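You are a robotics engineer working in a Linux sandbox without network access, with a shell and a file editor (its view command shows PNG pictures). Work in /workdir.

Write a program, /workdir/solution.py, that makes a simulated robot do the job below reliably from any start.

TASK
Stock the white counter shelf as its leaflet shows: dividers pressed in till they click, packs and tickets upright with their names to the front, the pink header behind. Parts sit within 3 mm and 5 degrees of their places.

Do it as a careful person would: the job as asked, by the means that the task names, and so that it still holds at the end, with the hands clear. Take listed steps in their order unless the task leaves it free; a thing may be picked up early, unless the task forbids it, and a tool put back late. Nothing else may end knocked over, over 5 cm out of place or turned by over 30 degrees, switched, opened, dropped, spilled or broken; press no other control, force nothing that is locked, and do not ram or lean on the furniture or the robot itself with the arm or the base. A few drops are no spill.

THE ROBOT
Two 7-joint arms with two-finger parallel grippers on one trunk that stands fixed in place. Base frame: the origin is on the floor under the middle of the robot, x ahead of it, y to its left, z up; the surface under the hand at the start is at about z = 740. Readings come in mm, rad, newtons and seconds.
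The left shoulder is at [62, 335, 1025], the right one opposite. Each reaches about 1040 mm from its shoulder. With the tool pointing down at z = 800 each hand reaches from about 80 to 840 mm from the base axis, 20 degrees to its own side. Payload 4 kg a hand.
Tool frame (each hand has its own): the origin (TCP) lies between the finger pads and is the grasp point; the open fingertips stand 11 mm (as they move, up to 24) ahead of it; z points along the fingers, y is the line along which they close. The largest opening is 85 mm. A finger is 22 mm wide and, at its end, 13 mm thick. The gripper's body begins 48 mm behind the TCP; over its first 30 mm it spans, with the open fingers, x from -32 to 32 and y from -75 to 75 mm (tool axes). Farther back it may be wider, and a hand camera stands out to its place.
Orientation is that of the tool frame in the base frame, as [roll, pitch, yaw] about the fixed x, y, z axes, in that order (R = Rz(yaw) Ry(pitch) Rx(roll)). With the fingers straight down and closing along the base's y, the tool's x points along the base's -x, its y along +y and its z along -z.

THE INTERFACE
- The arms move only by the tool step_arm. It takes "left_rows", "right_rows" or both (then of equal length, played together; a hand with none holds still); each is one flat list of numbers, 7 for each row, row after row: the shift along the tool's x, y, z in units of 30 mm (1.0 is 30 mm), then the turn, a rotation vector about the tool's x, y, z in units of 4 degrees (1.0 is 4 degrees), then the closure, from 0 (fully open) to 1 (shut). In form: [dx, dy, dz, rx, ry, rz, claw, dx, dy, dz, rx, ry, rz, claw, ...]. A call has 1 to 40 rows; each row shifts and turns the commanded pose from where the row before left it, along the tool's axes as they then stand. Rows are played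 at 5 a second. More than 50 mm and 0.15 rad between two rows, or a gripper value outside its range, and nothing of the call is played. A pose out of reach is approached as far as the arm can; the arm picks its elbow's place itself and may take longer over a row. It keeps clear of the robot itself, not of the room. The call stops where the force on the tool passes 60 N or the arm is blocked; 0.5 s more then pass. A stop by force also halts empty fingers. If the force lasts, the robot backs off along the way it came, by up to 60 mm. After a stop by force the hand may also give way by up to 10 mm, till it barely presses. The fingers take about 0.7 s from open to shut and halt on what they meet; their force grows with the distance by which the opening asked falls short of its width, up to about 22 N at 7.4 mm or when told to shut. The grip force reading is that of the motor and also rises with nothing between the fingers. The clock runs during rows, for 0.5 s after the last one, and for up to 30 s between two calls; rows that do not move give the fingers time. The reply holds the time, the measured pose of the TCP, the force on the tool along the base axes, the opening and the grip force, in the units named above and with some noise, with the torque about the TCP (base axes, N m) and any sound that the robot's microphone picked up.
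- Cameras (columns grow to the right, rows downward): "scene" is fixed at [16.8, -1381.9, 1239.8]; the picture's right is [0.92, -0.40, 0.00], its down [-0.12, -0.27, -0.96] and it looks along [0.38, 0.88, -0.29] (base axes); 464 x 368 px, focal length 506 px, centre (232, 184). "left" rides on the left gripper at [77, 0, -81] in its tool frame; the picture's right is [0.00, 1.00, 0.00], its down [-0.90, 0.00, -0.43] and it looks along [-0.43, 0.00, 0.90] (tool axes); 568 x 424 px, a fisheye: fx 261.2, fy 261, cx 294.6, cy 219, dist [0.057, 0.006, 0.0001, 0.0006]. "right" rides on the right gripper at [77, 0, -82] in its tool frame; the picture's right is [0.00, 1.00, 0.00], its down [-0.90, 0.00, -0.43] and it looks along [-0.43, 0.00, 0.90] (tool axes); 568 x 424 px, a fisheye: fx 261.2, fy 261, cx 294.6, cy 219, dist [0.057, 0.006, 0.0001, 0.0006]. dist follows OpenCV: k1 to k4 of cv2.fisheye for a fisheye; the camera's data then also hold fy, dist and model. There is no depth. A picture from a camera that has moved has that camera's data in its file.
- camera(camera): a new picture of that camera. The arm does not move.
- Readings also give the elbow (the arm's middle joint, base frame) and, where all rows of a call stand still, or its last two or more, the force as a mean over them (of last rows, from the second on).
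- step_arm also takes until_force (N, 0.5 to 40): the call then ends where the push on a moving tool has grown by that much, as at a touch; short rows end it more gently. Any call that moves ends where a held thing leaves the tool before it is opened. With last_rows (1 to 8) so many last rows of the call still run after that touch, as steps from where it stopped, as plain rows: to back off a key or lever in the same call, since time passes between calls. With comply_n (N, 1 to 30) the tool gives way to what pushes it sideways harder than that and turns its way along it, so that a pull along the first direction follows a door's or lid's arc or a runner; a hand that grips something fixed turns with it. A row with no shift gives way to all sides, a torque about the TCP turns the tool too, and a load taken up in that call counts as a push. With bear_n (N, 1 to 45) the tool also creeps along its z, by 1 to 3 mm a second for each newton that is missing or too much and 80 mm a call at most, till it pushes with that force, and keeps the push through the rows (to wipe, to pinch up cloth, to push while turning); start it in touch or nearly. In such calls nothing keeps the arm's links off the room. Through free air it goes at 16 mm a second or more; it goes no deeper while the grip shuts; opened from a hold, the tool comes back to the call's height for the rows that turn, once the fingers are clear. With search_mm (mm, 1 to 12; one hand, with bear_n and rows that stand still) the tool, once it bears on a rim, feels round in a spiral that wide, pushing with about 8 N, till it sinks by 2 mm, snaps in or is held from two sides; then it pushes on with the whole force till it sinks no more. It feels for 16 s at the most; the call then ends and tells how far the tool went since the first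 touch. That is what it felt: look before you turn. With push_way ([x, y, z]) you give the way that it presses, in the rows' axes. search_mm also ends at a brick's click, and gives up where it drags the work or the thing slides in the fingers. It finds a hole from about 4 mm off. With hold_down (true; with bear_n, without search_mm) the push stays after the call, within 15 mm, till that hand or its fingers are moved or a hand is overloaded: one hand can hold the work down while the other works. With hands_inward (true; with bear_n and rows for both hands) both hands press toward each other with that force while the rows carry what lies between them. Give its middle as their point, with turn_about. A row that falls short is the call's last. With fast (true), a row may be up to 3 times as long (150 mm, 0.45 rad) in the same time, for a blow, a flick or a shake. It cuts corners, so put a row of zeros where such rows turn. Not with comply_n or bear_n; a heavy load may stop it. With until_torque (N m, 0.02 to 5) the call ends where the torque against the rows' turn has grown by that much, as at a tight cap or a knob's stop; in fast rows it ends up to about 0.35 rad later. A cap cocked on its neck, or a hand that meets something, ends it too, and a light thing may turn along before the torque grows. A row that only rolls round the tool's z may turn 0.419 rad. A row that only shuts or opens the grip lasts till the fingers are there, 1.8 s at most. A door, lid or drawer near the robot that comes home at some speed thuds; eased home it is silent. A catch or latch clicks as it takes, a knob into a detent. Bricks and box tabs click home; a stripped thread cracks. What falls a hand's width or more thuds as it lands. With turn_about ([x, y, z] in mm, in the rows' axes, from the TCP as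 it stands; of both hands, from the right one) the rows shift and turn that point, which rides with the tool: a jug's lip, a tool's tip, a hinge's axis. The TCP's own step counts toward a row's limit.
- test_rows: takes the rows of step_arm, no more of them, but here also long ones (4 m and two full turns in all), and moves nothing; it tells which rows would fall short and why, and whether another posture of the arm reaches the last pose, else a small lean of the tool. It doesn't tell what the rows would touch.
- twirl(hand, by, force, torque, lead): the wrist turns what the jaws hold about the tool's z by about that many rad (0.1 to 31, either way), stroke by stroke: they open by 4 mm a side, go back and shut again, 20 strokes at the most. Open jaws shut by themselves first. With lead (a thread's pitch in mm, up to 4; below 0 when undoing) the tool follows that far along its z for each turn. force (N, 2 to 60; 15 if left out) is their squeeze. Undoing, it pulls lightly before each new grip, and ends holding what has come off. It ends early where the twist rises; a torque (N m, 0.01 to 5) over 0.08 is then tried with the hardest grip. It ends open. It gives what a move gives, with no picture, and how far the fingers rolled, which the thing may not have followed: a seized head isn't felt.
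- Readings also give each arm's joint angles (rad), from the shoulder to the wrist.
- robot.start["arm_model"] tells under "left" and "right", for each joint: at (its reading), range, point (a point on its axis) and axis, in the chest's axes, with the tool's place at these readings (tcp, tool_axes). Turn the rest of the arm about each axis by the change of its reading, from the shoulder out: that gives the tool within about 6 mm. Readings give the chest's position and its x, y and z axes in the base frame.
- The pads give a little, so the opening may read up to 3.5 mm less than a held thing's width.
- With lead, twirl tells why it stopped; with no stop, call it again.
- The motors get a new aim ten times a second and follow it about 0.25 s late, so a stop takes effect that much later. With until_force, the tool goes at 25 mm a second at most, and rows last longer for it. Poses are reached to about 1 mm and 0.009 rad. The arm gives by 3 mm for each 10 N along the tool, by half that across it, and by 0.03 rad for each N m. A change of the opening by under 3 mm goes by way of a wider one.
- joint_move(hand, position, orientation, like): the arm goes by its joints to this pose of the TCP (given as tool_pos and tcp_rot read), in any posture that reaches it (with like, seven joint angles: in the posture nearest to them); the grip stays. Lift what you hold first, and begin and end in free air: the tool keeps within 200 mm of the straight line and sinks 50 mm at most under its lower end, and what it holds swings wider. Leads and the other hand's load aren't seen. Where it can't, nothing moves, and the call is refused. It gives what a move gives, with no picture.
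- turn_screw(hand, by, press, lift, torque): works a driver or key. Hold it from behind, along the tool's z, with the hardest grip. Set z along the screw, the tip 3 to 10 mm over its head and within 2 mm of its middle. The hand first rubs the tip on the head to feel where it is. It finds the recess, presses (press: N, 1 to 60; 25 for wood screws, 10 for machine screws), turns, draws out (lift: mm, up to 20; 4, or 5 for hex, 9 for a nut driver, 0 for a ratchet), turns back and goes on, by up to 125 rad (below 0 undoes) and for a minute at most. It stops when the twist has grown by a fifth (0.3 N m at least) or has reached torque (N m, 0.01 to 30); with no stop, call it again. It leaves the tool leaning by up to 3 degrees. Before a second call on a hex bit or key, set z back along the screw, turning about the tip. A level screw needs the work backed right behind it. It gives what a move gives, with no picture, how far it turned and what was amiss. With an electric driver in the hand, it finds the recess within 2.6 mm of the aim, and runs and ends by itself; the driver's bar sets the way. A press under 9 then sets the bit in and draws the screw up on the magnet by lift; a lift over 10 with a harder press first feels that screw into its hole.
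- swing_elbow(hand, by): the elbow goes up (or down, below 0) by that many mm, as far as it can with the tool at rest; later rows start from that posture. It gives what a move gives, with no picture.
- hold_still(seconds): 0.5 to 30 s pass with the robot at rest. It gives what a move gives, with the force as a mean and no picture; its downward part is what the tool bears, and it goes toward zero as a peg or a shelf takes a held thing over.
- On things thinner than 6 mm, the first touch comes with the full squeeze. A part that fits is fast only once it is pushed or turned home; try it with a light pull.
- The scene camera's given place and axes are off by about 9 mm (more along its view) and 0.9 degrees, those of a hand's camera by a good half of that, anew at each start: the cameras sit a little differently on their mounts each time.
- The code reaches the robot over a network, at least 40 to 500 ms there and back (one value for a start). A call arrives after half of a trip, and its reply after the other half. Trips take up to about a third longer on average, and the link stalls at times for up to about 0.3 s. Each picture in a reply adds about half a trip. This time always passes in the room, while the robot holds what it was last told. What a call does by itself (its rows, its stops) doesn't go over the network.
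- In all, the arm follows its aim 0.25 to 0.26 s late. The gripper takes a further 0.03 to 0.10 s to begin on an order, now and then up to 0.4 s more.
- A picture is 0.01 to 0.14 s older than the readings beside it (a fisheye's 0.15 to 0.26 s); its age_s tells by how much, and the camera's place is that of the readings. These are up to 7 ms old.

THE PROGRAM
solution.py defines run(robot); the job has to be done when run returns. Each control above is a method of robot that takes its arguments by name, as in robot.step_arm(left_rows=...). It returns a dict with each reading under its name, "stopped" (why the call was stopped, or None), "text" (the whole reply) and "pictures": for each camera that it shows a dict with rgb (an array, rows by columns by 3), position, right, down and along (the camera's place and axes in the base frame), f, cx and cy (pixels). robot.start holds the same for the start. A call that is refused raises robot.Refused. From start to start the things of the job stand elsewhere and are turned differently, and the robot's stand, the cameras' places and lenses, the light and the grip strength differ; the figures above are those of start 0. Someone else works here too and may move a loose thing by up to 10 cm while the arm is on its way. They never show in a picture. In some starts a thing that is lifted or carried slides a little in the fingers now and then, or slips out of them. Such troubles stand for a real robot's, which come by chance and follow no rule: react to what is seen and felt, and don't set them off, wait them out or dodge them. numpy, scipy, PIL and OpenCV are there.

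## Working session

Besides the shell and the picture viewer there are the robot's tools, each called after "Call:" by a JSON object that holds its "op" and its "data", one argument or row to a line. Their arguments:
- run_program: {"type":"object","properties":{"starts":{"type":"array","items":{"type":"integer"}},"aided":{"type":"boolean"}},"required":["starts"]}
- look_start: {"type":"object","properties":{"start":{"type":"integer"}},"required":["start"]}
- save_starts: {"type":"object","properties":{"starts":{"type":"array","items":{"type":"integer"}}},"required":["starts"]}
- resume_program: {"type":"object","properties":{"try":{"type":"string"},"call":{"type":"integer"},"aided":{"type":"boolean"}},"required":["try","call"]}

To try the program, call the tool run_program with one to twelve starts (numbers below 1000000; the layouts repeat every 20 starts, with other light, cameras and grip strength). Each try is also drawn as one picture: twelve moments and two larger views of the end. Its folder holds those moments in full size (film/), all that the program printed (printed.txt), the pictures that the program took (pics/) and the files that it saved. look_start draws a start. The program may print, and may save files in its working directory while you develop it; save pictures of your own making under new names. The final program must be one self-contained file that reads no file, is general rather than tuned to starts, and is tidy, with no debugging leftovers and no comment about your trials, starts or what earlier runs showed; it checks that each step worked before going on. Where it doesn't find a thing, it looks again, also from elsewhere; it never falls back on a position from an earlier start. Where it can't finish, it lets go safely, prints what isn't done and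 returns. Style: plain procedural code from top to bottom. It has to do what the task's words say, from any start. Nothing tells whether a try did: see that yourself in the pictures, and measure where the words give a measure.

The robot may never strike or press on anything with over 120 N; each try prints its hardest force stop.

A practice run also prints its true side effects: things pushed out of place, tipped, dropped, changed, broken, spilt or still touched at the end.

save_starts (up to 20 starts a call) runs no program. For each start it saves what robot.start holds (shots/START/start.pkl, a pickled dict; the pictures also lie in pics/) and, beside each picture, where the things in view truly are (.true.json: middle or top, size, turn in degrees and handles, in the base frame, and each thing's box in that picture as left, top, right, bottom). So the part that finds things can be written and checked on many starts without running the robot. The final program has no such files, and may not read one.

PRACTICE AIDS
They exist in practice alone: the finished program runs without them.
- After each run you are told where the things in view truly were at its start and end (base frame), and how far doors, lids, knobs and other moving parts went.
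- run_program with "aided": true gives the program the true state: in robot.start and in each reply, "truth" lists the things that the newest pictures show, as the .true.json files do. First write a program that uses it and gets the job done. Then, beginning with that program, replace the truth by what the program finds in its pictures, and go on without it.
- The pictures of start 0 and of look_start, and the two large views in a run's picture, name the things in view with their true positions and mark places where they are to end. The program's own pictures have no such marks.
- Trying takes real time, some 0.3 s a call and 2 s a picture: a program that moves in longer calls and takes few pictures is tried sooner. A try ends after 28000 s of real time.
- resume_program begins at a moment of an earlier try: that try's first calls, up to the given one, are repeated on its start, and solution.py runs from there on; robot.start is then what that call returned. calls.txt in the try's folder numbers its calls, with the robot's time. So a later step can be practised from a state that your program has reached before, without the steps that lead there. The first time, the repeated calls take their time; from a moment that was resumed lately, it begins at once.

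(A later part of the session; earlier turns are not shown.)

```bash
cd /workdir; cat dev/p4_find.py
```

```text
# Finding things.

READY = {'left': pointing_down(450, 250, 1020, 20), 'right': pointing_down(450, -230, 1020, -20)}
ON_THE_LEVEL, ANY_WAY = [10, 10, 0, 0, 0, 0.2], [10, 10, 10, 0.2, 0.2, 0.2]
IN_RACKS, RACK_FLOOR, RACK_PITCH = ('ticket', 'header'), 8.0, 75.0

# Places to look from, as x and y from the shelf, height above the table and heading.
SHELF_VIEWS = {'left': [(0, 130, 150, 10), (0, 150, 160, 90), (-50, 170, 170, 180)],
               'right': [(0, -110, 150, -20), (0, 90, 150, 0), (-20, 100, 150, -90), (-50, 0, 170, -180), (0, -130, 160, -90)]}
# Parts of the table: the hand that looks, the area from the shelf, what may stand there, and the views.
AREAS = [('left', box(-200, 230, 180, 520, 0, 0), 'pack',
          [(0, 420, 200, 90), (90, 330, 200, 30), (-60, 350, 200, 30), (-40, 250, 200, 270)]),
         ('right', box(-200, 230, -500, -180, 0, 0), 'pack',
          [(-40, -260, 200, -270), (0, -450, 200, -90), (110, -350, 200, -30), (-60, -330, 200, -30)]),
         ('right', box(-290, -100, -460, -200, RACK_FLOOR, RACK_FLOOR), 'header',
          [(-230, -320, 170, -30), (-190, -290, 170, -140), (-190, -340, 170, -180)]),
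         ('right', box(-290, -100, -190, 120, 0, 0), 'divider',
          [(-180, 70, 150, -270), (-180, -150, 150, -90), (-180, -30, 150, -20)]),
         ('right', box(-290, -130, 20, 360, RACK_FLOOR, RACK_FLOOR), 'ticket',
          [(-220, 70, 120, 0), (-220, 170, 120, 0), (-220, 270, 120, 0)])]
STOCK = [('pack', colour) for colour in LANES] * 2 + [('header', 'pink')] + [('ticket', 'mixed')] * 4 + [('divider', 'black')] * 3


def view_from(hand, x, y, height, yaw):
    """A picture from this place, or from as near to it as the arm and the things around allow."""
    T = pointing_down(x, y, TABLE + height, yaw)
    for _ in range(40):
        excess = wrist_turn(hand, T) - np.clip(wrist_turn(hand, T), 4 - WRIST_RANGE, WRIST_RANGE - 4)
        T = T @ turn('z', excess)
        if not reaches(hand, T):
            T = shift(*unit(T[:2, 3] - SHOULDER[hand][:2]) * (12 if extension(hand, T) < 400 else -12)) @ T
        elif room_for(asked_opening[hand], [T], all_but()) < 15:
            T = shift(-8, 0, 12) @ T
        else:
            break
    with suppress(Mishap):
        travel(hand, T)
    return look(hand)


def views_by_shelf(hand, places, offset=(0, 0, 0)):
    make_way_for(hand)
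    x, y = shelf['pose'][:2, 3]
    return [view_from(hand, *np.add((x + dx, y + dy, height), offset), yaw) for dx, dy, height, yaw in places]


def standing(kind, headings=range(0, 180, 12)):
    """Upright poses over the origin."""
    return [turn('z', angle) @ shift(z=SIZE.get(kind, CORE[kind])[2] / 2) for angle in headings]


def lying(kind, leans=(90,)):
    """Poses over the origin in which a part has fallen over by so many degrees."""
    sides = [turn(axis, lean) for axis in {'divider': 'y', 'pack': 'xy'}.get(kind, 'x') for lean in leans]
    return [turn('z', angle) @ shift(z=-bottom(kind, side)) @ side for side in sides for angle in range(0, 180, 12)]


def find_leaflet(views):
    """The leaflet leans back behind the shelf; its lower part shows as grey between wood."""
    spots = lattice(box(85, 175, -200, 200, 0, 0), 5) + shelf['pose'][:3, 3]
    poses = np.array([shift(*spot) for spot in spots]) @ turn('z', -90) @ turn('x', -30)
    maps = colour_maps(GREYS, views, [shelf])
    paper = [box(160, 202, 0, 0, 5, 60), box(0, 200, 0, 0, 3, 15)]
    around = [box(208, 250, 0, 0, 5, 60), box(0, 200, 0, 0, -15, -3)]
    scores = sum(sign * mean_colour(maps, poses, lattice(b, 8) * [side, 1, 1])[0]
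                 for sign, boxes in ((1, paper), (-1, around)) for b in boxes for side in (-1, 1))
    note('leaflet', poses[scores.argmax()][:2, 3] - shelf['pose'][:2, 3], scores.max())
    return {'kind': 'leaflet', 'colour': 'mixed', 'pose': shift(-5) @ poses[scores.argmax()]}


def find_shelf(hand, seen):
    """Measures the shelf's pose, and with it how this hand's camera sits; gives the views that served for it."""
    spots = lattice(box(350, 750, -400, 150, TABLE, TABLE), 12)
    for attempt in range(3):
        guesses = [shelf.get('pose')]
        if attempt or 'pose' not in shelf:
            found = search('shelf', colour_maps(['white'], seen, []), spots, standing('shelf', range(-130, -49, 10)), count=6)
            guesses = [shift(z=TABLE - pose[2, 3]) @ pose for _, pose in found]
            shelf['pose'] = guesses[0]
            fixtures[1:] = shelf, find_leaflet(seen)
        views = views_by_shelf(hand, SHELF_VIEWS[hand], (-15 * attempt, 0, 20 * attempt))
        for pose in guesses:
            for _ in range(2):
                pose, quality = fit_shelf(views, pose, calibrate=True)
            note('shelf', hand, pose[:2, 3], heading(pose), quality, mount[hand][:3, 3], 1000 * rotvec(mount[hand]))
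            if quality > 0.74:
                shelf['pose'] = pose
                fixtures[1:] = shelf, find_leaflet(seen + views)
                return views
            mount[hand] = np.eye(4)
        seen = seen + [view_from(hand, 430, y, 300, heading(READY[hand])) for y in (-200, 0)]
    raise Mishap('the shelf was not found')


def rack_for(part, pose):
    in_rack = part['kind'] in IN_RACKS and tilt(pose) < 10 and abs(bottom(part['kind'], pose) - TABLE - RACK_FLOOR) < 1.5
    return [{'kind': part['kind'] + ' rack', 'colour': 'wood', 'pose': pose}] * int(in_rack)


def likely_side(part, views, pose):
    """Tells a part's sides apart by its print, by a pack's stripe, and by the way it stood and would topple."""
    last = part.get('pose', shelf['pose'])
    toppled = unit((pose - last)[:3, 3] * [1, 1, 0]) + [0, 0, 1]
    score = 0.1 * pose[:3, 0] @ last[:3, 0] + 0.03 * pose[:3, 2] @ toppled
    if 'face' in part:
        score += print_match(part, pose, views, unseen=0.5 if part['kind'] == 'ticket' else 0.35)
    if part['kind'] == 'pack':
        return score * ('pose' in part) + stripe_scores(part, views, pose[None])[0]
    return 3 * score * (part['kind'] in IN_RACKS)


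def overlap(part, pose):
    """The share of the part that would lie inside other things in this pose; slots and grooves may hold some of it."""
    points = apply(pose, lattice(centred(*CORE[part['kind']]), 8))
    inside = {thing['kind']: False for thing in all_but(part)}
    for thing in all_but(part):
        inside[thing['kind']] |= hidden(points, points + 0.01, thing['pose'], BOXES[thing['kind']], -2)
    return sum(max(0, mask.mean() - 0.4 * (kind in ('shelf', part['kind'] + ' rack'))) for kind, mask in inside.items())


def fit_card(part, views, pose):
    """A standing card's outline and crease are easily taken for each other, so it is fitted from several starts."""
    others = all_but(part) + rack_for(part, pose)
    fits = [fit_part(part, views, pose @ shift(y=dv), [2, 2, 0, 0, 0, 0.03], others, within=2) for dv in (0, 1.5, -1.5, 3, -3)]
    return max(fits, key=lambda fit: fit[1])


def best_match(part, views, spots, rests, loose=False):
    """Searches for a part by its colour and fits its outline; gives how well it matches, and its pose."""
    others, fits = all_but(part), []
    for other in others:
        if other['kind'] in SIZE:
            spots = spots[(norm(spots[:, :2] - other['pose'][:2, 3], axis=1) > 25) | (spots[:, 2] > other['pose'][2, 3] + 20)]
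    found = search(part['kind'], colour_maps(colours_of(part), views, others), spots, rests, loose)
    for score, pose in [(score, pose) for score, pose in found[:2] if score > found[0][0] - 0.15]:
        spun = pose @ twist(np.r_[0, 0, 0, np.pi * upward_axis(pose)])
        for guess in [pose, spun] + [pose @ HALF_TURN, spun @ HALF_TURN] * int(tilt(pose) > 45 and part['kind'] != 'divider'):
            fitted, quality = fit_part(part, views, guess, ANY_WAY if loose else ON_THE_LEVEL, others + rack_for(part, guess))
            if part['kind'] in IN_RACKS and not loose:
                fitted, quality = fit_card(part, views, fitted)
            quality *= max(0, 1 - 2.5 * overlap(part, fitted)) * (clearance(fitted[None, :3, 3], others) > -2)
            fits.append((score + quality + likely_side(part, views, fitted), score, quality, fitted))
    _, score, quality, pose = max(fits, key=lambda fit: fit[0])
    note('match', name(part), loose, pose[:3, 3], heading(pose), tilt(pose), score, quality, np.array([fit[0] for fit in fits]))
    return np.sqrt(max(0, score) * quality), pose


def next_in_rack(part, views):
    """The tickets stand in a row, so each further one is looked for beside those already found."""
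    known = [other['pose'] for other in parts if other['kind'] == 'ticket']
    maps, matches = colour_maps(colours_of(part), views, all_but(part)), [(0, known[0])]
    for guess in [pose @ shift(side * RACK_PITCH) for pose in known for side in (-1, 1)]:
        if min(apart(guess, pose)[0] for pose in known) > RACK_PITCH / 2:
            pose, quality = fit_card(part, views, guess)
            matches.append((0.15 + np.sqrt(max(0, contrast(maps, 'ticket', pose[None])[0]) * quality), pose))
    note('row', np.array([match[0] for match in matches]))
    return max(matches, key=lambda match: match[0])


def find_standing(part, areas, margin):
    """Looks for a part where and how such parts stand at first; gives how well it matches, and its pose."""
    kind = part['kind']
    if kind == 'ticket' and not margin and any(other['kind'] == kind for other in parts):
        return next_in_rack(part, areas[-1])
    spread, step = (12, 6) if kind in IN_RACKS else (48, 12) if kind == 'divider' and not margin else (90, 12)
    rests = standing(kind, range(-90 - spread, -89 + spread, step))
    matches = [best_match(part, views, lattice(grown(area, [margin, margin, 0]) + shelf['pose'][:3, 3], 4 if kind == 'ticket' else 7), rests)
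               for (_, area, there, _), views in zip(AREAS, areas) if there == kind]
    return max(matches, key=lambda match: match[0])


def read_prints(areas):
    """Notes what the printed faces look like, and gives the tickets their colours by comparing them."""
    for part in [part for part in parts if part['kind'] != 'divider']:
        views = showing(part, part['pose'], [view for area, views in zip(AREAS, areas) if area[2] == part['kind'] for view in views])
        if not views and part['kind'] in IN_RACKS:
            views = showing(part, part['pose'], look_around(*part['pose'][:2, 3], 130))
        twins = [other for other in parts if part['kind'] == 'pack' and name(other) == name(part) and 'face' not in other]
        for each in ([part] + twins) * bool(views):
            each['face'] = face_tones(part['kind'], views[0], part['pose'][None])[0]
    if any('face' not in part for part in parts if part['kind'] in IN_RACKS):
        raise Mishap('a card cannot be read')
    tickets = [part for part in parts if part['kind'] == 'ticket']
    for colour, weights in (('yellow', [0, 1, 0]), ('blue', [-1, -1, 0]), ('white', [0, 0, 1]), ('black', [0, 0, -1])):
        tickets.sort(key=lambda ticket: ticket['face'].mean((0, 1)) @ weights)
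        tickets.pop()['colour'] = colour


def survey():
    """Finds the shelf, the leaflet and all parts."""
    for hand, T in READY.items():
        asked_opening[hand], mount[hand] = FULL_OPENING, np.eye(4)
        take_posture(hand, T)
    overview = [look(hand) for hand in HANDS]
    from_left = find_shelf('left', overview)
    find_shelf('right', overview + from_left)
    mount['left'] = np.eye(4)
    for _ in range(2):
        _, quality = fit_shelf(from_left, shelf['pose'], calibrate=True, doubt=0.5)
    note('left again', quality, mount['left'][:3, 3], 1000 * rotvec(mount['left']))
    areas, missing = [[] for _ in AREAS], list(STOCK)
    for attempt, offset in enumerate([(0, 0, 0), (-40, 50, 40), (40, -50, 20)]):
        for (hand, _, kind, places), views in zip(AREAS, areas):
            if kind in dict(missing):
                views += views_by_shelf(hand, places, offset)
        for kind, colour in list(missing):
            part = {'kind': kind, 'colour': colour, 'place': None, 'hand': None, 'done': False, 'mishaps': 0, 'blocked': []}
            match, part['pose'] = find_standing(part, areas, 40 * attempt)
            if match > 0.52 - 0.04 * attempt:
                missing.remove((kind, colour))
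                parts.append(part)
                fixtures.extend(rack_for(part, part['pose']))
    if missing:
        raise Mishap('not found: ' + ', '.join(name({'kind': kind, 'colour': colour}) for kind, colour in missing))
    read_prints(areas)
    middles = np.array([thing['pose'][:3, 3] for thing in parts + [shelf]])
    work_area[:] = box(middles[:, 0].min() + 20, shelf['pose'][0, 3] + 70, middles[:, 1].min(), middles[:, 1].max(), TABLE, TABLE)


def look_around(x, y, height):
    """Pictures of a spot from four sides."""
    hand = 'right' if y < 0 or extension('right', pointing_down(x, y, TABLE + 140, 0)) < 700 else 'left'
    make_way_for(hand)
    set_opening(hand, FULL_OPENING)
    headings = bearing(hand, shift(x, y)) + np.array([45, 135, 225, 315])
    if wrist_turn(hand, tool(hand)) > 0:
        headings = headings[::-1]
    return [view_from(hand, *apply(shift(x, y) @ turn('z', yaw), [-30, 0, 0])[:2], height, yaw) for yaw in headings]


def by_the_pockets(part, views, middle):
    """Against the stocked shelf a ticket's colour tells little, so there it is looked for by its print."""
    anchor = shelf['pose'] @ shift(apply(inv(shelf['pose']), [*middle, 0])[0], -82, 25)
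    maps, matches = colour_maps(colours_of(part), views, all_but(part)), [(0, anchor)]
    heights, foot = TABLE + skyline(all_but(part)), lattice(box(-28, 28, 0, 0, -18, -18), 4)
    for guess in search_print(part, views, anchor):
        shown = showing(part, guess, views)

        def scoring(poses):
            risen = abs(apply_each(poses, foot) - apply(guess, foot))[..., 2].mean(1)
            return print_scores(part, shown, poses) + 0.2 * contrast(maps, 'ticket', poses) - 0.02 * risen

        if shown:
            _, pose = climb(scoring, guess, True, (3, 3, 2, 2, 1.5, 1, 1, 0.6, 0.4))
            afloat = max(0, (apply(pose, foot)[:, 2] - heights[tuple(map_cells(apply(pose, foot)).T)]).min())
            agreement = print_scores(part, shown, pose[None])[0] * (1 - 2.5 * overlap(part, pose)) - 0.01 * afloat
            matches.append((min(2 * agreement - 0.75, agreement - 0.04), pose))
            note('by print', pose[:3, 3], heading(pose), tilt(pose), len(shown), matches[-1][0])
    return max(matches, key=lambda match: match[0])


def in_the_shelf(part, views):
    """At its place in the shelf a card is best known by its print, and a white pack by its stripe and its edges."""
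    guess = shelf['pose'] @ shift(*part['place'])
    if part['kind'] in IN_RACKS:
        return print_match(part, guess, views), guess
    spots = np.array([guess @ shift(*spot) for spot in lattice(box(-9, 9, -70, 10, 0, 0), 2)])
    poses = np.concatenate([spots @ turn('z', angle) for angle in range(-24, 25, 4)])
    pose, quality = fit_part(part, views, poses[stripe_scores(part, views, poses).argmax()], ON_THE_LEVEL, all_but(part), within=4)
    note('white on white', pose[:3, 3], heading(pose), quality)
    return 0.9 * quality, pose


def find_near(part, views, middle, reach):
    """Looks for a part that may stand, lie or lean, on the table, in the shelf or on top of other things."""
    kind = part['kind']
    spots = lattice(box(-reach, reach, -reach, reach, TABLE, TABLE), 7) + [*middle, 0]
    spots = spots[(spots[:, :2] > work_area[0, :2] - [95, 145]).all(1)]
    spots[:, 2] += np.minimum(skyline([shelf])[tuple(map_cells(spots).T)], 20)
    places = np.array([*apply(shelf['pose'], places_of(part)), *(f['pose'][:3, 3] for f in fixtures if f['kind'] == kind + ' rack')])
    level = best_match(part, views, np.r_[spots, places - standing(kind)[0][:3, 3]], standing(kind))
    if part['place'] and norm(places[0, :2] - middle) < 130 and (kind in IN_RACKS or part['colour'] == 'white'):
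        level = max(level, in_the_shelf(part, views), key=lambda match: match[0])
    if kind == 'pack':
        level = max(level, best_match(part, views, spots, lying(kind)), key=lambda match: match[0])
    rise = np.outer(TABLE + skyline(all_but(part))[tuple(map_cells(spots).T)] - spots[:, 2], [0, 0, 1])
    raised = [(spots + fraction * rise)[(25 < rise[:, 2]) & (rise[:, 2] < 100)] for fraction in (0.5, 1)]
    rests = standing(kind) + lying(kind, (90,) if kind == 'pack' else (-60, -30, 30, 60, 90))
    loose = best_match(part, views, np.concatenate([spots, *raised]), rests, loose=True)
    if kind == 'ticket':
        loose = max(loose, by_the_pockets(part, views, middle), key=lambda match: match[0])
    if level[0] > loose[0] - 0.05:
        return level
    return loose[0], levelled(loose[1]) if tilt(loose[1]) < 3 else loose[1]


def knocked_neighbours(part, views, middle):
    """The loose parts round a spot that are no longer seen where they stood."""
    near = [other for other in parts if other is not part and not other['done'] and norm(other['pose'][:2, 3] - middle) < 125]
    fits = [fit_part(other, views, other['pose'], ON_THE_LEVEL, all_but(other), within=3) for other in near]
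    note('neighbours', [(name(o), round(q, 2), np.round(apart(T, o['pose']), 1).tolist()) for o, (T, q) in zip(near, fits)])
    return [other for other, (pose, quality) in zip(near, fits) if quality < 0.5 or max(apart(pose, other['pose'])) > 4]


def find_again(part):
    """Looks for a part that is not where it was, first near there and then farther off; it may have upset others."""
    middle = part['pose'][:2, 3]
    for height, reach in ((150, 130), (130, 50), (240, 280), (140, 50)):
        views = look_around(*middle, height)
        part['lost'] = True
        upset = knocked_neighbours(part, views, middle) if reach == 130 else []
        for other in upset:
            other['lost'] = True
        match, pose = find_near(part, views, middle, reach)
        note('again', name(part), pose[:3, 3], heading(pose), tilt(pose), match, truth_error(part, pose))
        found = match > (0.6 if reach > 50 else 0.5) and norm(pose[:2, 3] - middle) < 75
        middle = (pose if reach > 50 else part['pose'])[:2, 3]
        part.update(lost=False, pose=pose if found or match > 0.7 else part['pose'])
        for other in upset:
            match, pose = find_near(other, views, other['pose'][:2, 3], 100)
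            note('upset', name(other), pose[:3, 3], heading(pose), tilt(pose), match, truth_error(other, pose))
            other.update(lost=False, pose=pose if match > 0.55 else other['pose'])
        if found:
            return
    raise Mishap(f'the {name(part)} was not found')
```

```bash
cd /workdir; sed -n 1,330p dev/p5_job.py
```

```text
# Gripping.

# For each kind: the turn that lays the fingers' line across the part, its width there, the room that the
# open fingers may leave, and places for the TCP in the part's frame with the tool's lean, the best first.
GRIPS = {'divider': (90, 3.0, (20, 11), [(0, 0, 22, 0), (0, 20, 22, 0), (0, -20, 22, 0), (0, 0, 22, 15), (0, 0, 22, -15)]),
         'pack': (0, 43.5, (18, 10, 5), [(0, 0, 38, 0), (18, 0, 38, 0), (-18, 0, 38, 0), (0, 0, 38, 15), (0, 0, 38, -15)]),
         'ticket': (90, 56.0, (9,), [(0, -3.5, 18, 0), (0, -3.5, 27, 0), (0, -8, 18, 0)]),
         'header': (0, 4.0, (20, 9), [(0, 0, 24, 0), (0, 0, 38, 0)] + [(x, 0, z, 0) for x in (24, -24, 48, -48) for z in (24, 38)])}
# How far from its middle a fallen part may be taken so that there is room for the other hand.
ASIDE = {'divider': (40, 29, 50), 'pack': (26,), 'ticket': (0,), 'header': (50, 72)}
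HOVER = {'divider': 40, 'pack': 36, 'ticket': 36, 'header': 44}


def has_fallen(pose):
    return upward_axis(pose)[2] == 0


def upright_grips(kind):
    """Ways to hold a part from its top. A grip has the tool's pose in the part's frame, and the reverse once it is held."""
    across, width, spares, points = GRIPS[kind]
    grips = []
    for (i, (x, y, z, lean)), (j, spare), half in product(enumerate(points), enumerate(spares), (0, 180)):
        T = shift(x, y, z) @ turn('z', across + half) @ DOWN @ turn('y', lean * (-1 if half else 1))
        grips.append({'pose': T, 'held': inv(T), 'width': width, 'opening': width + spare, 'slack': 0, 'cost': 0.3 * i + 0.15 * j})
    return grips


def side_grips(kind, pose, offsets):
    """Ways to take a fallen part across its height, rather with the fingers level, to which the part then turns.

    At a thin part the fingertips go down to what it lies on."""
    up, width, grips = upward_axis(pose), SIZE[kind][2], []
    along, lean = np.cross(up, [0, 0, 1]), np.arctan2(pose[2, 2], pose[2, :3] @ up)
    thickness, length = abs(up) @ CORE[kind], abs(along) @ CORE[kind]
    for k, frame in enumerate([twist(np.r_[0, 0, 0, along * lean]), np.eye(4)]):
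        level = (box_corners(kind, inv(frame)) @ up).min() - 1 if thickness < 10 else thickness / 2 - 20
        for (i, offset), spare, side, half in product(enumerate(offsets), (12, 6), (-1, 1), (-1, 1)):
            T = shift(*up * (level + fingertip(width + spare)) + along * side * offset * (length > 50))
            T[:3, :3] = np.c_[along * half, [0, 0, half], -up]
            grips.append({'pose': frame @ T, 'held': inv(T), 'width': width, 'opening': width + spare,
                          'slack': (4 + 14 * abs(lean)) * (thickness < 10), 'cost': 0.2 * i + 0.6 * (spare < 12) + 1.5 * k})
    return grips


def usable_grips(hand, part, pose, offsets):
    """The grips that this hand can reach and has room for with the part in this pose, each with a score."""
    kind, others, usable = part['kind'], all_but(part), []
    for grip in side_grips(kind, pose, offsets) if has_fallen(pose) else upright_grips(kind):
        T = pose @ grip['pose']
        if tilt(T) > 125 and reaches(hand, T, T @ shift(z=-HOVER[kind])):
            room = min(room_for(width, [T @ shift(z=-grip['slack'] - fingertip(width) + fingertip(grip['opening']))], others)
                       for width in (grip['opening'], grip['width']))
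            failures = sum(max(apart(T, blocked)) < 5 for blocked in part['blocked'])
            score = min(room, 4) + 0.02 * min(room, 30) + 5 - grip['cost'] - 0.002 * abs(wrist_turn(hand, T)) - 2 * failures
            if room > -2 and score > 0:
                usable.append({**grip, 'hand': hand, 'score': score})
    return usable


def next_grip(part, pose):
    """The best grip for the part's next step, with the goal, or None.

    The right hand takes an upright part for its seat; the left hand takes a fallen one, without a goal, to pass it over."""
    if has_fallen(pose):
        choices = [(grip['score'], grip, None) for grip in usable_grips('left', part, pose, ASIDE[part['kind']])]
    else:
        choices = []
        for grip, seat in product(usable_grips('right', part, pose, None), seats(part)):
            end = seat @ inv(grip['held'])
            if reaches('right', end, shift(z=30) @ end):
                before, after = wrist_turn('right', pose @ grip['pose']), wrist_turn('right', end)
                choices.append((grip['score'] - 0.002 * abs(after) - 0.0002 * abs(after - before), grip, seat))
    return max(choices, key=lambda choice: choice[0])[1:] if choices else None


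def best_fit(part, views, guesses, give, within=4, about=None):
    """The best of the fine fits from several guesses; the first has a small lead."""
    fits = [fit_part(part, views, guess, give, all_but(part), within, about) for guess in guesses]
    note('fits', np.array([f[1] for f in fits]))
    return max(fits, key=lambda fit: fit[1] + 0.08 * (fit is fits[0]))


def look_before_grip(hand, part, grip):
    """Brings the open hand just over the part and measures where it is now."""
    kind = part['kind']
    make_way_for(hand)
    set_opening(hand, grip['opening'])
    for _ in range(3):
        before = part['pose']
        travel(hand, before @ grip['pose'] @ shift(z=-HOVER[kind]))
        views, across = [look(hand)], (before @ grip['pose'])[:2, 0 if kind == 'ticket' else 1]
        guesses = [shift(*across * step) @ before for step in (0, 3, -3)]
        if kind == 'pack':
            pose, quality = fit_part(part, views, before, ON_THE_LEVEL, all_but(part))
        elif kind == 'header' and not has_fallen(before):
            pose, quality = best_fit(part, views, guesses, [0.7, 5, 0, 0, 0, 0.05], about=before)
        else:
            pose, quality = best_fit(part, views, guesses, ON_THE_LEVEL)
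        score = contrast(colour_maps(colours_of(part), views, all_but(part)), kind, pose[None])[0]
        note('hover', name(part), (inv(before) @ pose)[:3, 3], heading(inv(before) @ pose), quality, score, truth_error(part, pose))
        if quality < 0.5:
            raise Mishap(f'the {name(part)} is not where it was')
        part['pose'] = pose
        if max(apart(pose, before)) < 3.5:
            return


def holds(hand, width):
    return max(0.5 * width, width - 5) < opening(hand) < width + 4


def check_held(part):
    part['pose'] = tool(part['hand']) @ part['held']
    if not holds(part['hand'], part['width']):
        raise Mishap(f'the {name(part)} is not in the fingers')


def close_on(hand, part, grip):
    """Goes the last way to the grip and shuts the fingers; gives the part's pose in the tool frame."""
    T = part['pose'] @ grip['pose']
    if not feel(hand, T, 5, 2 if grip['slack'] else 4):
        settle(hand, T)
    elif apart(tool(hand), T)[0] > grip['slack'] + 1:
        part['blocked'].append(T)
        raise Mishap(f'the fingers met something at the {name(part)}')
    off = inv(tool(hand)) @ T
    set_opening(hand, 0)
    note('closed', name(part), hand, off[:3, 3], opening(hand), reading[hand + '_ft_force'])
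    if not holds(hand, grip['width']):
        part['blocked'].append(T)
        set_opening(hand, min(opening(hand) + 9, grip['opening']))
        raise Mishap(f'the fingers missed the {name(part)}')
    return twist([off[0, 3], 0, off[2, 3], 0, rotvec(off)[1], 0]) @ grip['held']


def pick_up(part, grip, goal):
    hand = grip['hand']
    look_before_grip(hand, part, grip)
    part.update(held=close_on(hand, part, grip), hand=hand, goal=goal, width=grip['width'],
                sure=tilt(part['pose']) < 0.5, pressed=False)
    check_held(part)


def carry(part, goal):
    move(part['hand'], *route(part, goal), speed=30)
    check_held(part)


def let_go(part):
    """Opens the fingers a little and draws them back off the part."""
    check_held(part)
    hand, part['hand'] = part['hand'], None
    set_opening(hand, part['width'] + (4.5 if part['kind'] == 'pack' else 9))
    move(hand, tool(hand) @ shift(z=-38), speed=6)


def set_down(part, pose):
    """Lowers the part until it stands; it may have slid down in the fingers on its way."""
    hand, aim = part['hand'], pose @ inv(part['held'])
    if not feel(hand, shift(z=13) @ aim, 5, 3):
        settle(hand, shift(z=13) @ aim, 0.6)
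    touched = feel(hand, shift(z=-7) @ aim, 3, 1)
    gap = tool(hand)[2, 3] - aim[2, 3]
    note('set down', touched, (inv(pose) @ tool(hand) @ part['held'])[:3, 3], truth_error(part, pose))
    if not touched or gap > 22:
        raise Mishap(f'the {name(part)} does not stand where it should')
    part['held'] = inv(tool(hand)) @ shift(z=-gap) @ tool(hand) @ part['held']
    let_go(part)


def free_poses(part):
    """Poses in which the part would rest on the bare table within easy reach of the next hand; near and roomy ones first."""
    kind, heights, found = part['kind'], skyline(all_but(part)), []
    spots = lattice(work_area, 15)
    spots = spots[abs(norm(spots[:, :2] - SHOULDER['left' if has_fallen(part['pose']) else 'right'][:2], axis=1) - 490) < 190]
    for angle, margin in product((0, 30, -30, 60, -60, 90, -90), (32, 14)):
        rest = turn('z', angle) @ shift(*-part['pose'][:3, 3]) @ levelled(part['pose'])
        rest = shift(z=-bottom(kind, rest)) @ rest
        free = spots[beneath(heights, box_corners(kind, rest), margin)[tuple(map_cells(spots).T)] < 1]
        found += [(norm(spot - part['pose'][:3, 3]) + 0.3 * abs(angle) - 8 * margin, shift(*spot) @ rest) for spot in free]
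    return [pose for _, pose in sorted(found, key=lambda item: item[0])[:400:2]]


def free_goal(part, grips):
    """One of these grips with a pose on the table that it can bring the part to, for a better grip there; or None."""
    for goal in free_poses(part) if grips else []:
        for grip in grips:
            T = goal @ inv(grip['held'])
            if reaches(grip['hand'], T, shift(z=40) @ T) and room_for(grip['opening'], [shift(z=7) @ T], all_but(part)) > 0:
                if next_grip(part, goal):
                    return grip, goal
                break
    return None


def choose_free_goal(part):
    """Gives the held part a goal on the table, from where it can be taken anew."""
    choice = free_goal(part, [{'hand': part['hand'], 'held': part['held'], 'opening': part['width'] + 9}])
    if not choice:
        raise Mishap(f'there is no room for the {name(part)}')
    part.update(goal=choice[1], sure=False)


def put_aside(part):
    """Sets the part down on the table; one that did not stand upright before is then looked at anew."""
    carry(part, shift(z=25) @ part['goal'])
    set_down(part, part['goal'])
    if not part['sure']:
        find_again(part)


def drag(part, way):
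    """Presses the shut fingertips lightly on the part's top and draws it along."""
    middle = part['pose'][:2, 3]
    points = apply(part['pose'], np.concatenate([lattice(b, 4) for b in BOXES[part['kind']]]))
    height = points[norm(points[:, :2] - middle, axis=1) < 15, 2].max() + fingertip(0)
    choices = [(-1, None, None)]
    for hand, yaw in product(HANDS, range(0, 360, 45)):
        T = pointing_down(*middle, height, heading(shelf['pose']) + yaw)
        room = room_for(0, [shift(*fraction * way) @ T for fraction in (0, 0.5, 1)], all_but(part))
        if room > 0 and reaches(hand, T, shift(*way) @ T, shift(z=30) @ T):
            choices.append((min(room, 8) + 3 * (hand == 'right') + (yaw % 90 == 0) - abs(wrist_turn(hand, T)) / 160, hand, T))
    _, hand, top = max(choices, key=lambda choice: choice[0])
    if not hand:
        raise Mishap(f'no hand can get at the {name(part)}')
    make_way_for(hand)
    set_opening(hand, 0)
    travel(hand, shift(z=14) @ top)
    settle(hand, shift(z=14) @ top)
    if not feel(hand, shift(z=-10) @ top, 2.5, 2):
        raise Mishap(f'the {name(part)} is not where it was')
    start = tool(hand)
    take(robot.step_arm(**{hand + '_rows': rows_through(hand, way_through(hand, [shift(*way) @ start], 3))}, bear_n=3, comply_n=8))
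    note('dragged', name(part), way, (start - top)[:3, 3], (tool(hand) - start)[:3, 3], reading[hand + '_ft_force'], truth_now(part))
    move(hand, shift(z=25) @ tool(hand), speed=6)
    part['pose'] = shift(*way) @ part['pose']


def way_out(part):
    """The shift over the table that takes the part into the open without running it into anything, or None.

    A standing divider can only be drawn lengthwise; a standing card only by its face, which lays it down."""
    kind, pose = part['kind'], part['pose']
    solid = (skyline(all_but(part)) > bottom(kind, pose) - TABLE + 4).astype(np.uint8)
    gaps = MAP_CELL * (cv2.distanceTransform(1 - solid, cv2.DIST_L2, 3) - cv2.distanceTransform(solid, cv2.DIST_L2, 3))
    points = apply(pose, frame_of(centred(*SIZE[kind]), 6))
    angles = range(0, 360, 30) if kind == 'pack' or tilt(pose) > 10 else (90, 270)
    choices = []
    for angle, length in product(angles, (12, 24, 40, 60)):
        way = length * turn('z', heading(pose) + angle)[:3, 0]
        passed = gaps[tuple(map_cells(points + np.linspace(0, 1, 21)[:, None, None] * way).T)].clip(max=30).T
        end = (pose[:3, 3] + way)[:2]
        astray = norm(end - end.clip(*work_area[:, :2]))
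        if passed.min() > min(passed[0].min(), 6) - 4:
            choices.append((passed[-1].min() + passed[-1].mean() - 0.1 * length - 0.7 * astray, way))
    return max(choices, key=lambda choice: choice[0])[1] if choices else None


def take_hold(part):
    """Picks the part up for its next step or else for a better spot on the table; a hemmed-in part is first drawn out."""
    pose, aside = part['pose'], ASIDE[part['kind']]
    choice = next_grip(part, pose) if has_fallen(pose) or tilt(pose) < (0.5 if part['kind'] == 'pack' else 45) else None
    if not choice:
        grips = [grip for hand in HANDS for grip in usable_grips(hand, part, pose, (0, aside[0] / 2) + aside)]
        choice = free_goal(part, sorted(grips, key=lambda grip: -grip['score'])[:24])
    way = way_out(part) if not choice or len(part['blocked']) > 1 else None
    if way is not None:
        part['blocked'].clear()
        drag(part, way)
        find_again(part)
    elif choice:
        pick_up(part, *choice)
    else:
        raise Mishap(f'no hand can take the {name(part)}')


def room_on_way(part, goals):
    """How near the hand and the part that it holds come to other things on the way through these poses of the tool."""
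    poses = way_through(part['hand'], goals, 25)
    load = np.array([apply(T @ part['held'], frame_of(centred(*SIZE[part['kind']]), 15)) for T in poses])
    return min(room_for(FULL_OPENING, poses, all_but(part)), clearance(load.reshape(-1, 3), all_but(part)))


def offer(part):
    """Holds the part out with the left hand, leaning toward the right one; gives the grip that this can take."""
    left = inv(part['held'])
    grips = sorted(upright_grips(part['kind']), key=lambda grip: grip['cost'] - min(apart(grip['pose'], left)[0], 58))
    grips = [grip for grip in grips if np.allclose(grip['pose'][:3, 3], grips[0]['pose'][:3, 3]) and grip['cost'] == grips[0]['cost']]
    pose = shift(max(420, shelf['pose'][0, 3] - 140), -20, TABLE + 110)
    carry(part, shift(*(pose - part['pose'])[:3, 3]) @ part['pose'])
    for height, azimuth in product((110, 150, 200), (0, -20, 20, -40, 40)):
        ways = apply(turn('z', azimuth), [[0, -1, -1], [0, 1, -1]])
        pose[2, 3], pose[:3, :3] = TABLE + height, Rotation.align_vectors(unit(ways), [left[:3, 2], [0, 0, -1]])[0].as_matrix()
        stops = shift(z=pose[2, 3] - part['pose'][2, 3]) @ tool('left'), pose @ left
        if not (reaches('left', *stops) and room_on_way(part, stops) > 10 and can_move('left', *stops)):
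            continue
        for grip in sorted(grips, key=lambda grip: abs(wrist_turn('right', pose @ grip['pose']))):
            T = pose @ grip['pose']
            if room_for(FULL_OPENING, [T], all_but(part)) > 12 and reaches('right', T):
                move('left', *stops, speed=25)
                check_held(part)
                if can_move('right', T @ shift(z=-80), T):
                    note('meeting', pose[:3, 3], azimuth, grip['pose'][:3, 3], wrist_turn('left', stops[1]), wrist_turn('right', T))
                    return grip
    raise Mishap(f'the hands cannot pass the {name(part)}')


def hand_over(part):
    """Passes a fallen part from the left hand to the right, which takes it by its top and turns it upright."""
    make_way_for('left')
    wound_up.add('left')
    grip = offer(part)
    set_opening('right', grip['opening'])
    clear = part['pose'] @ grip['pose'] @ shift(z=-80)
    travel('right', clear)
    wound_up.add('right')
    try:
        held = close_on('right', part, grip)
    except Mishap:
        set_opening('right', grip['opening'])
        move('right', clear, speed=15)
        raise
    set_opening('left', part['width'] + 12)
    part.update(hand='right', held=held, width=grip['width'])
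    move('left', tool('left') @ shift(z=-80), speed=12)
    make_way_for('right')
    check_held(part)
    T = tool('right')
```

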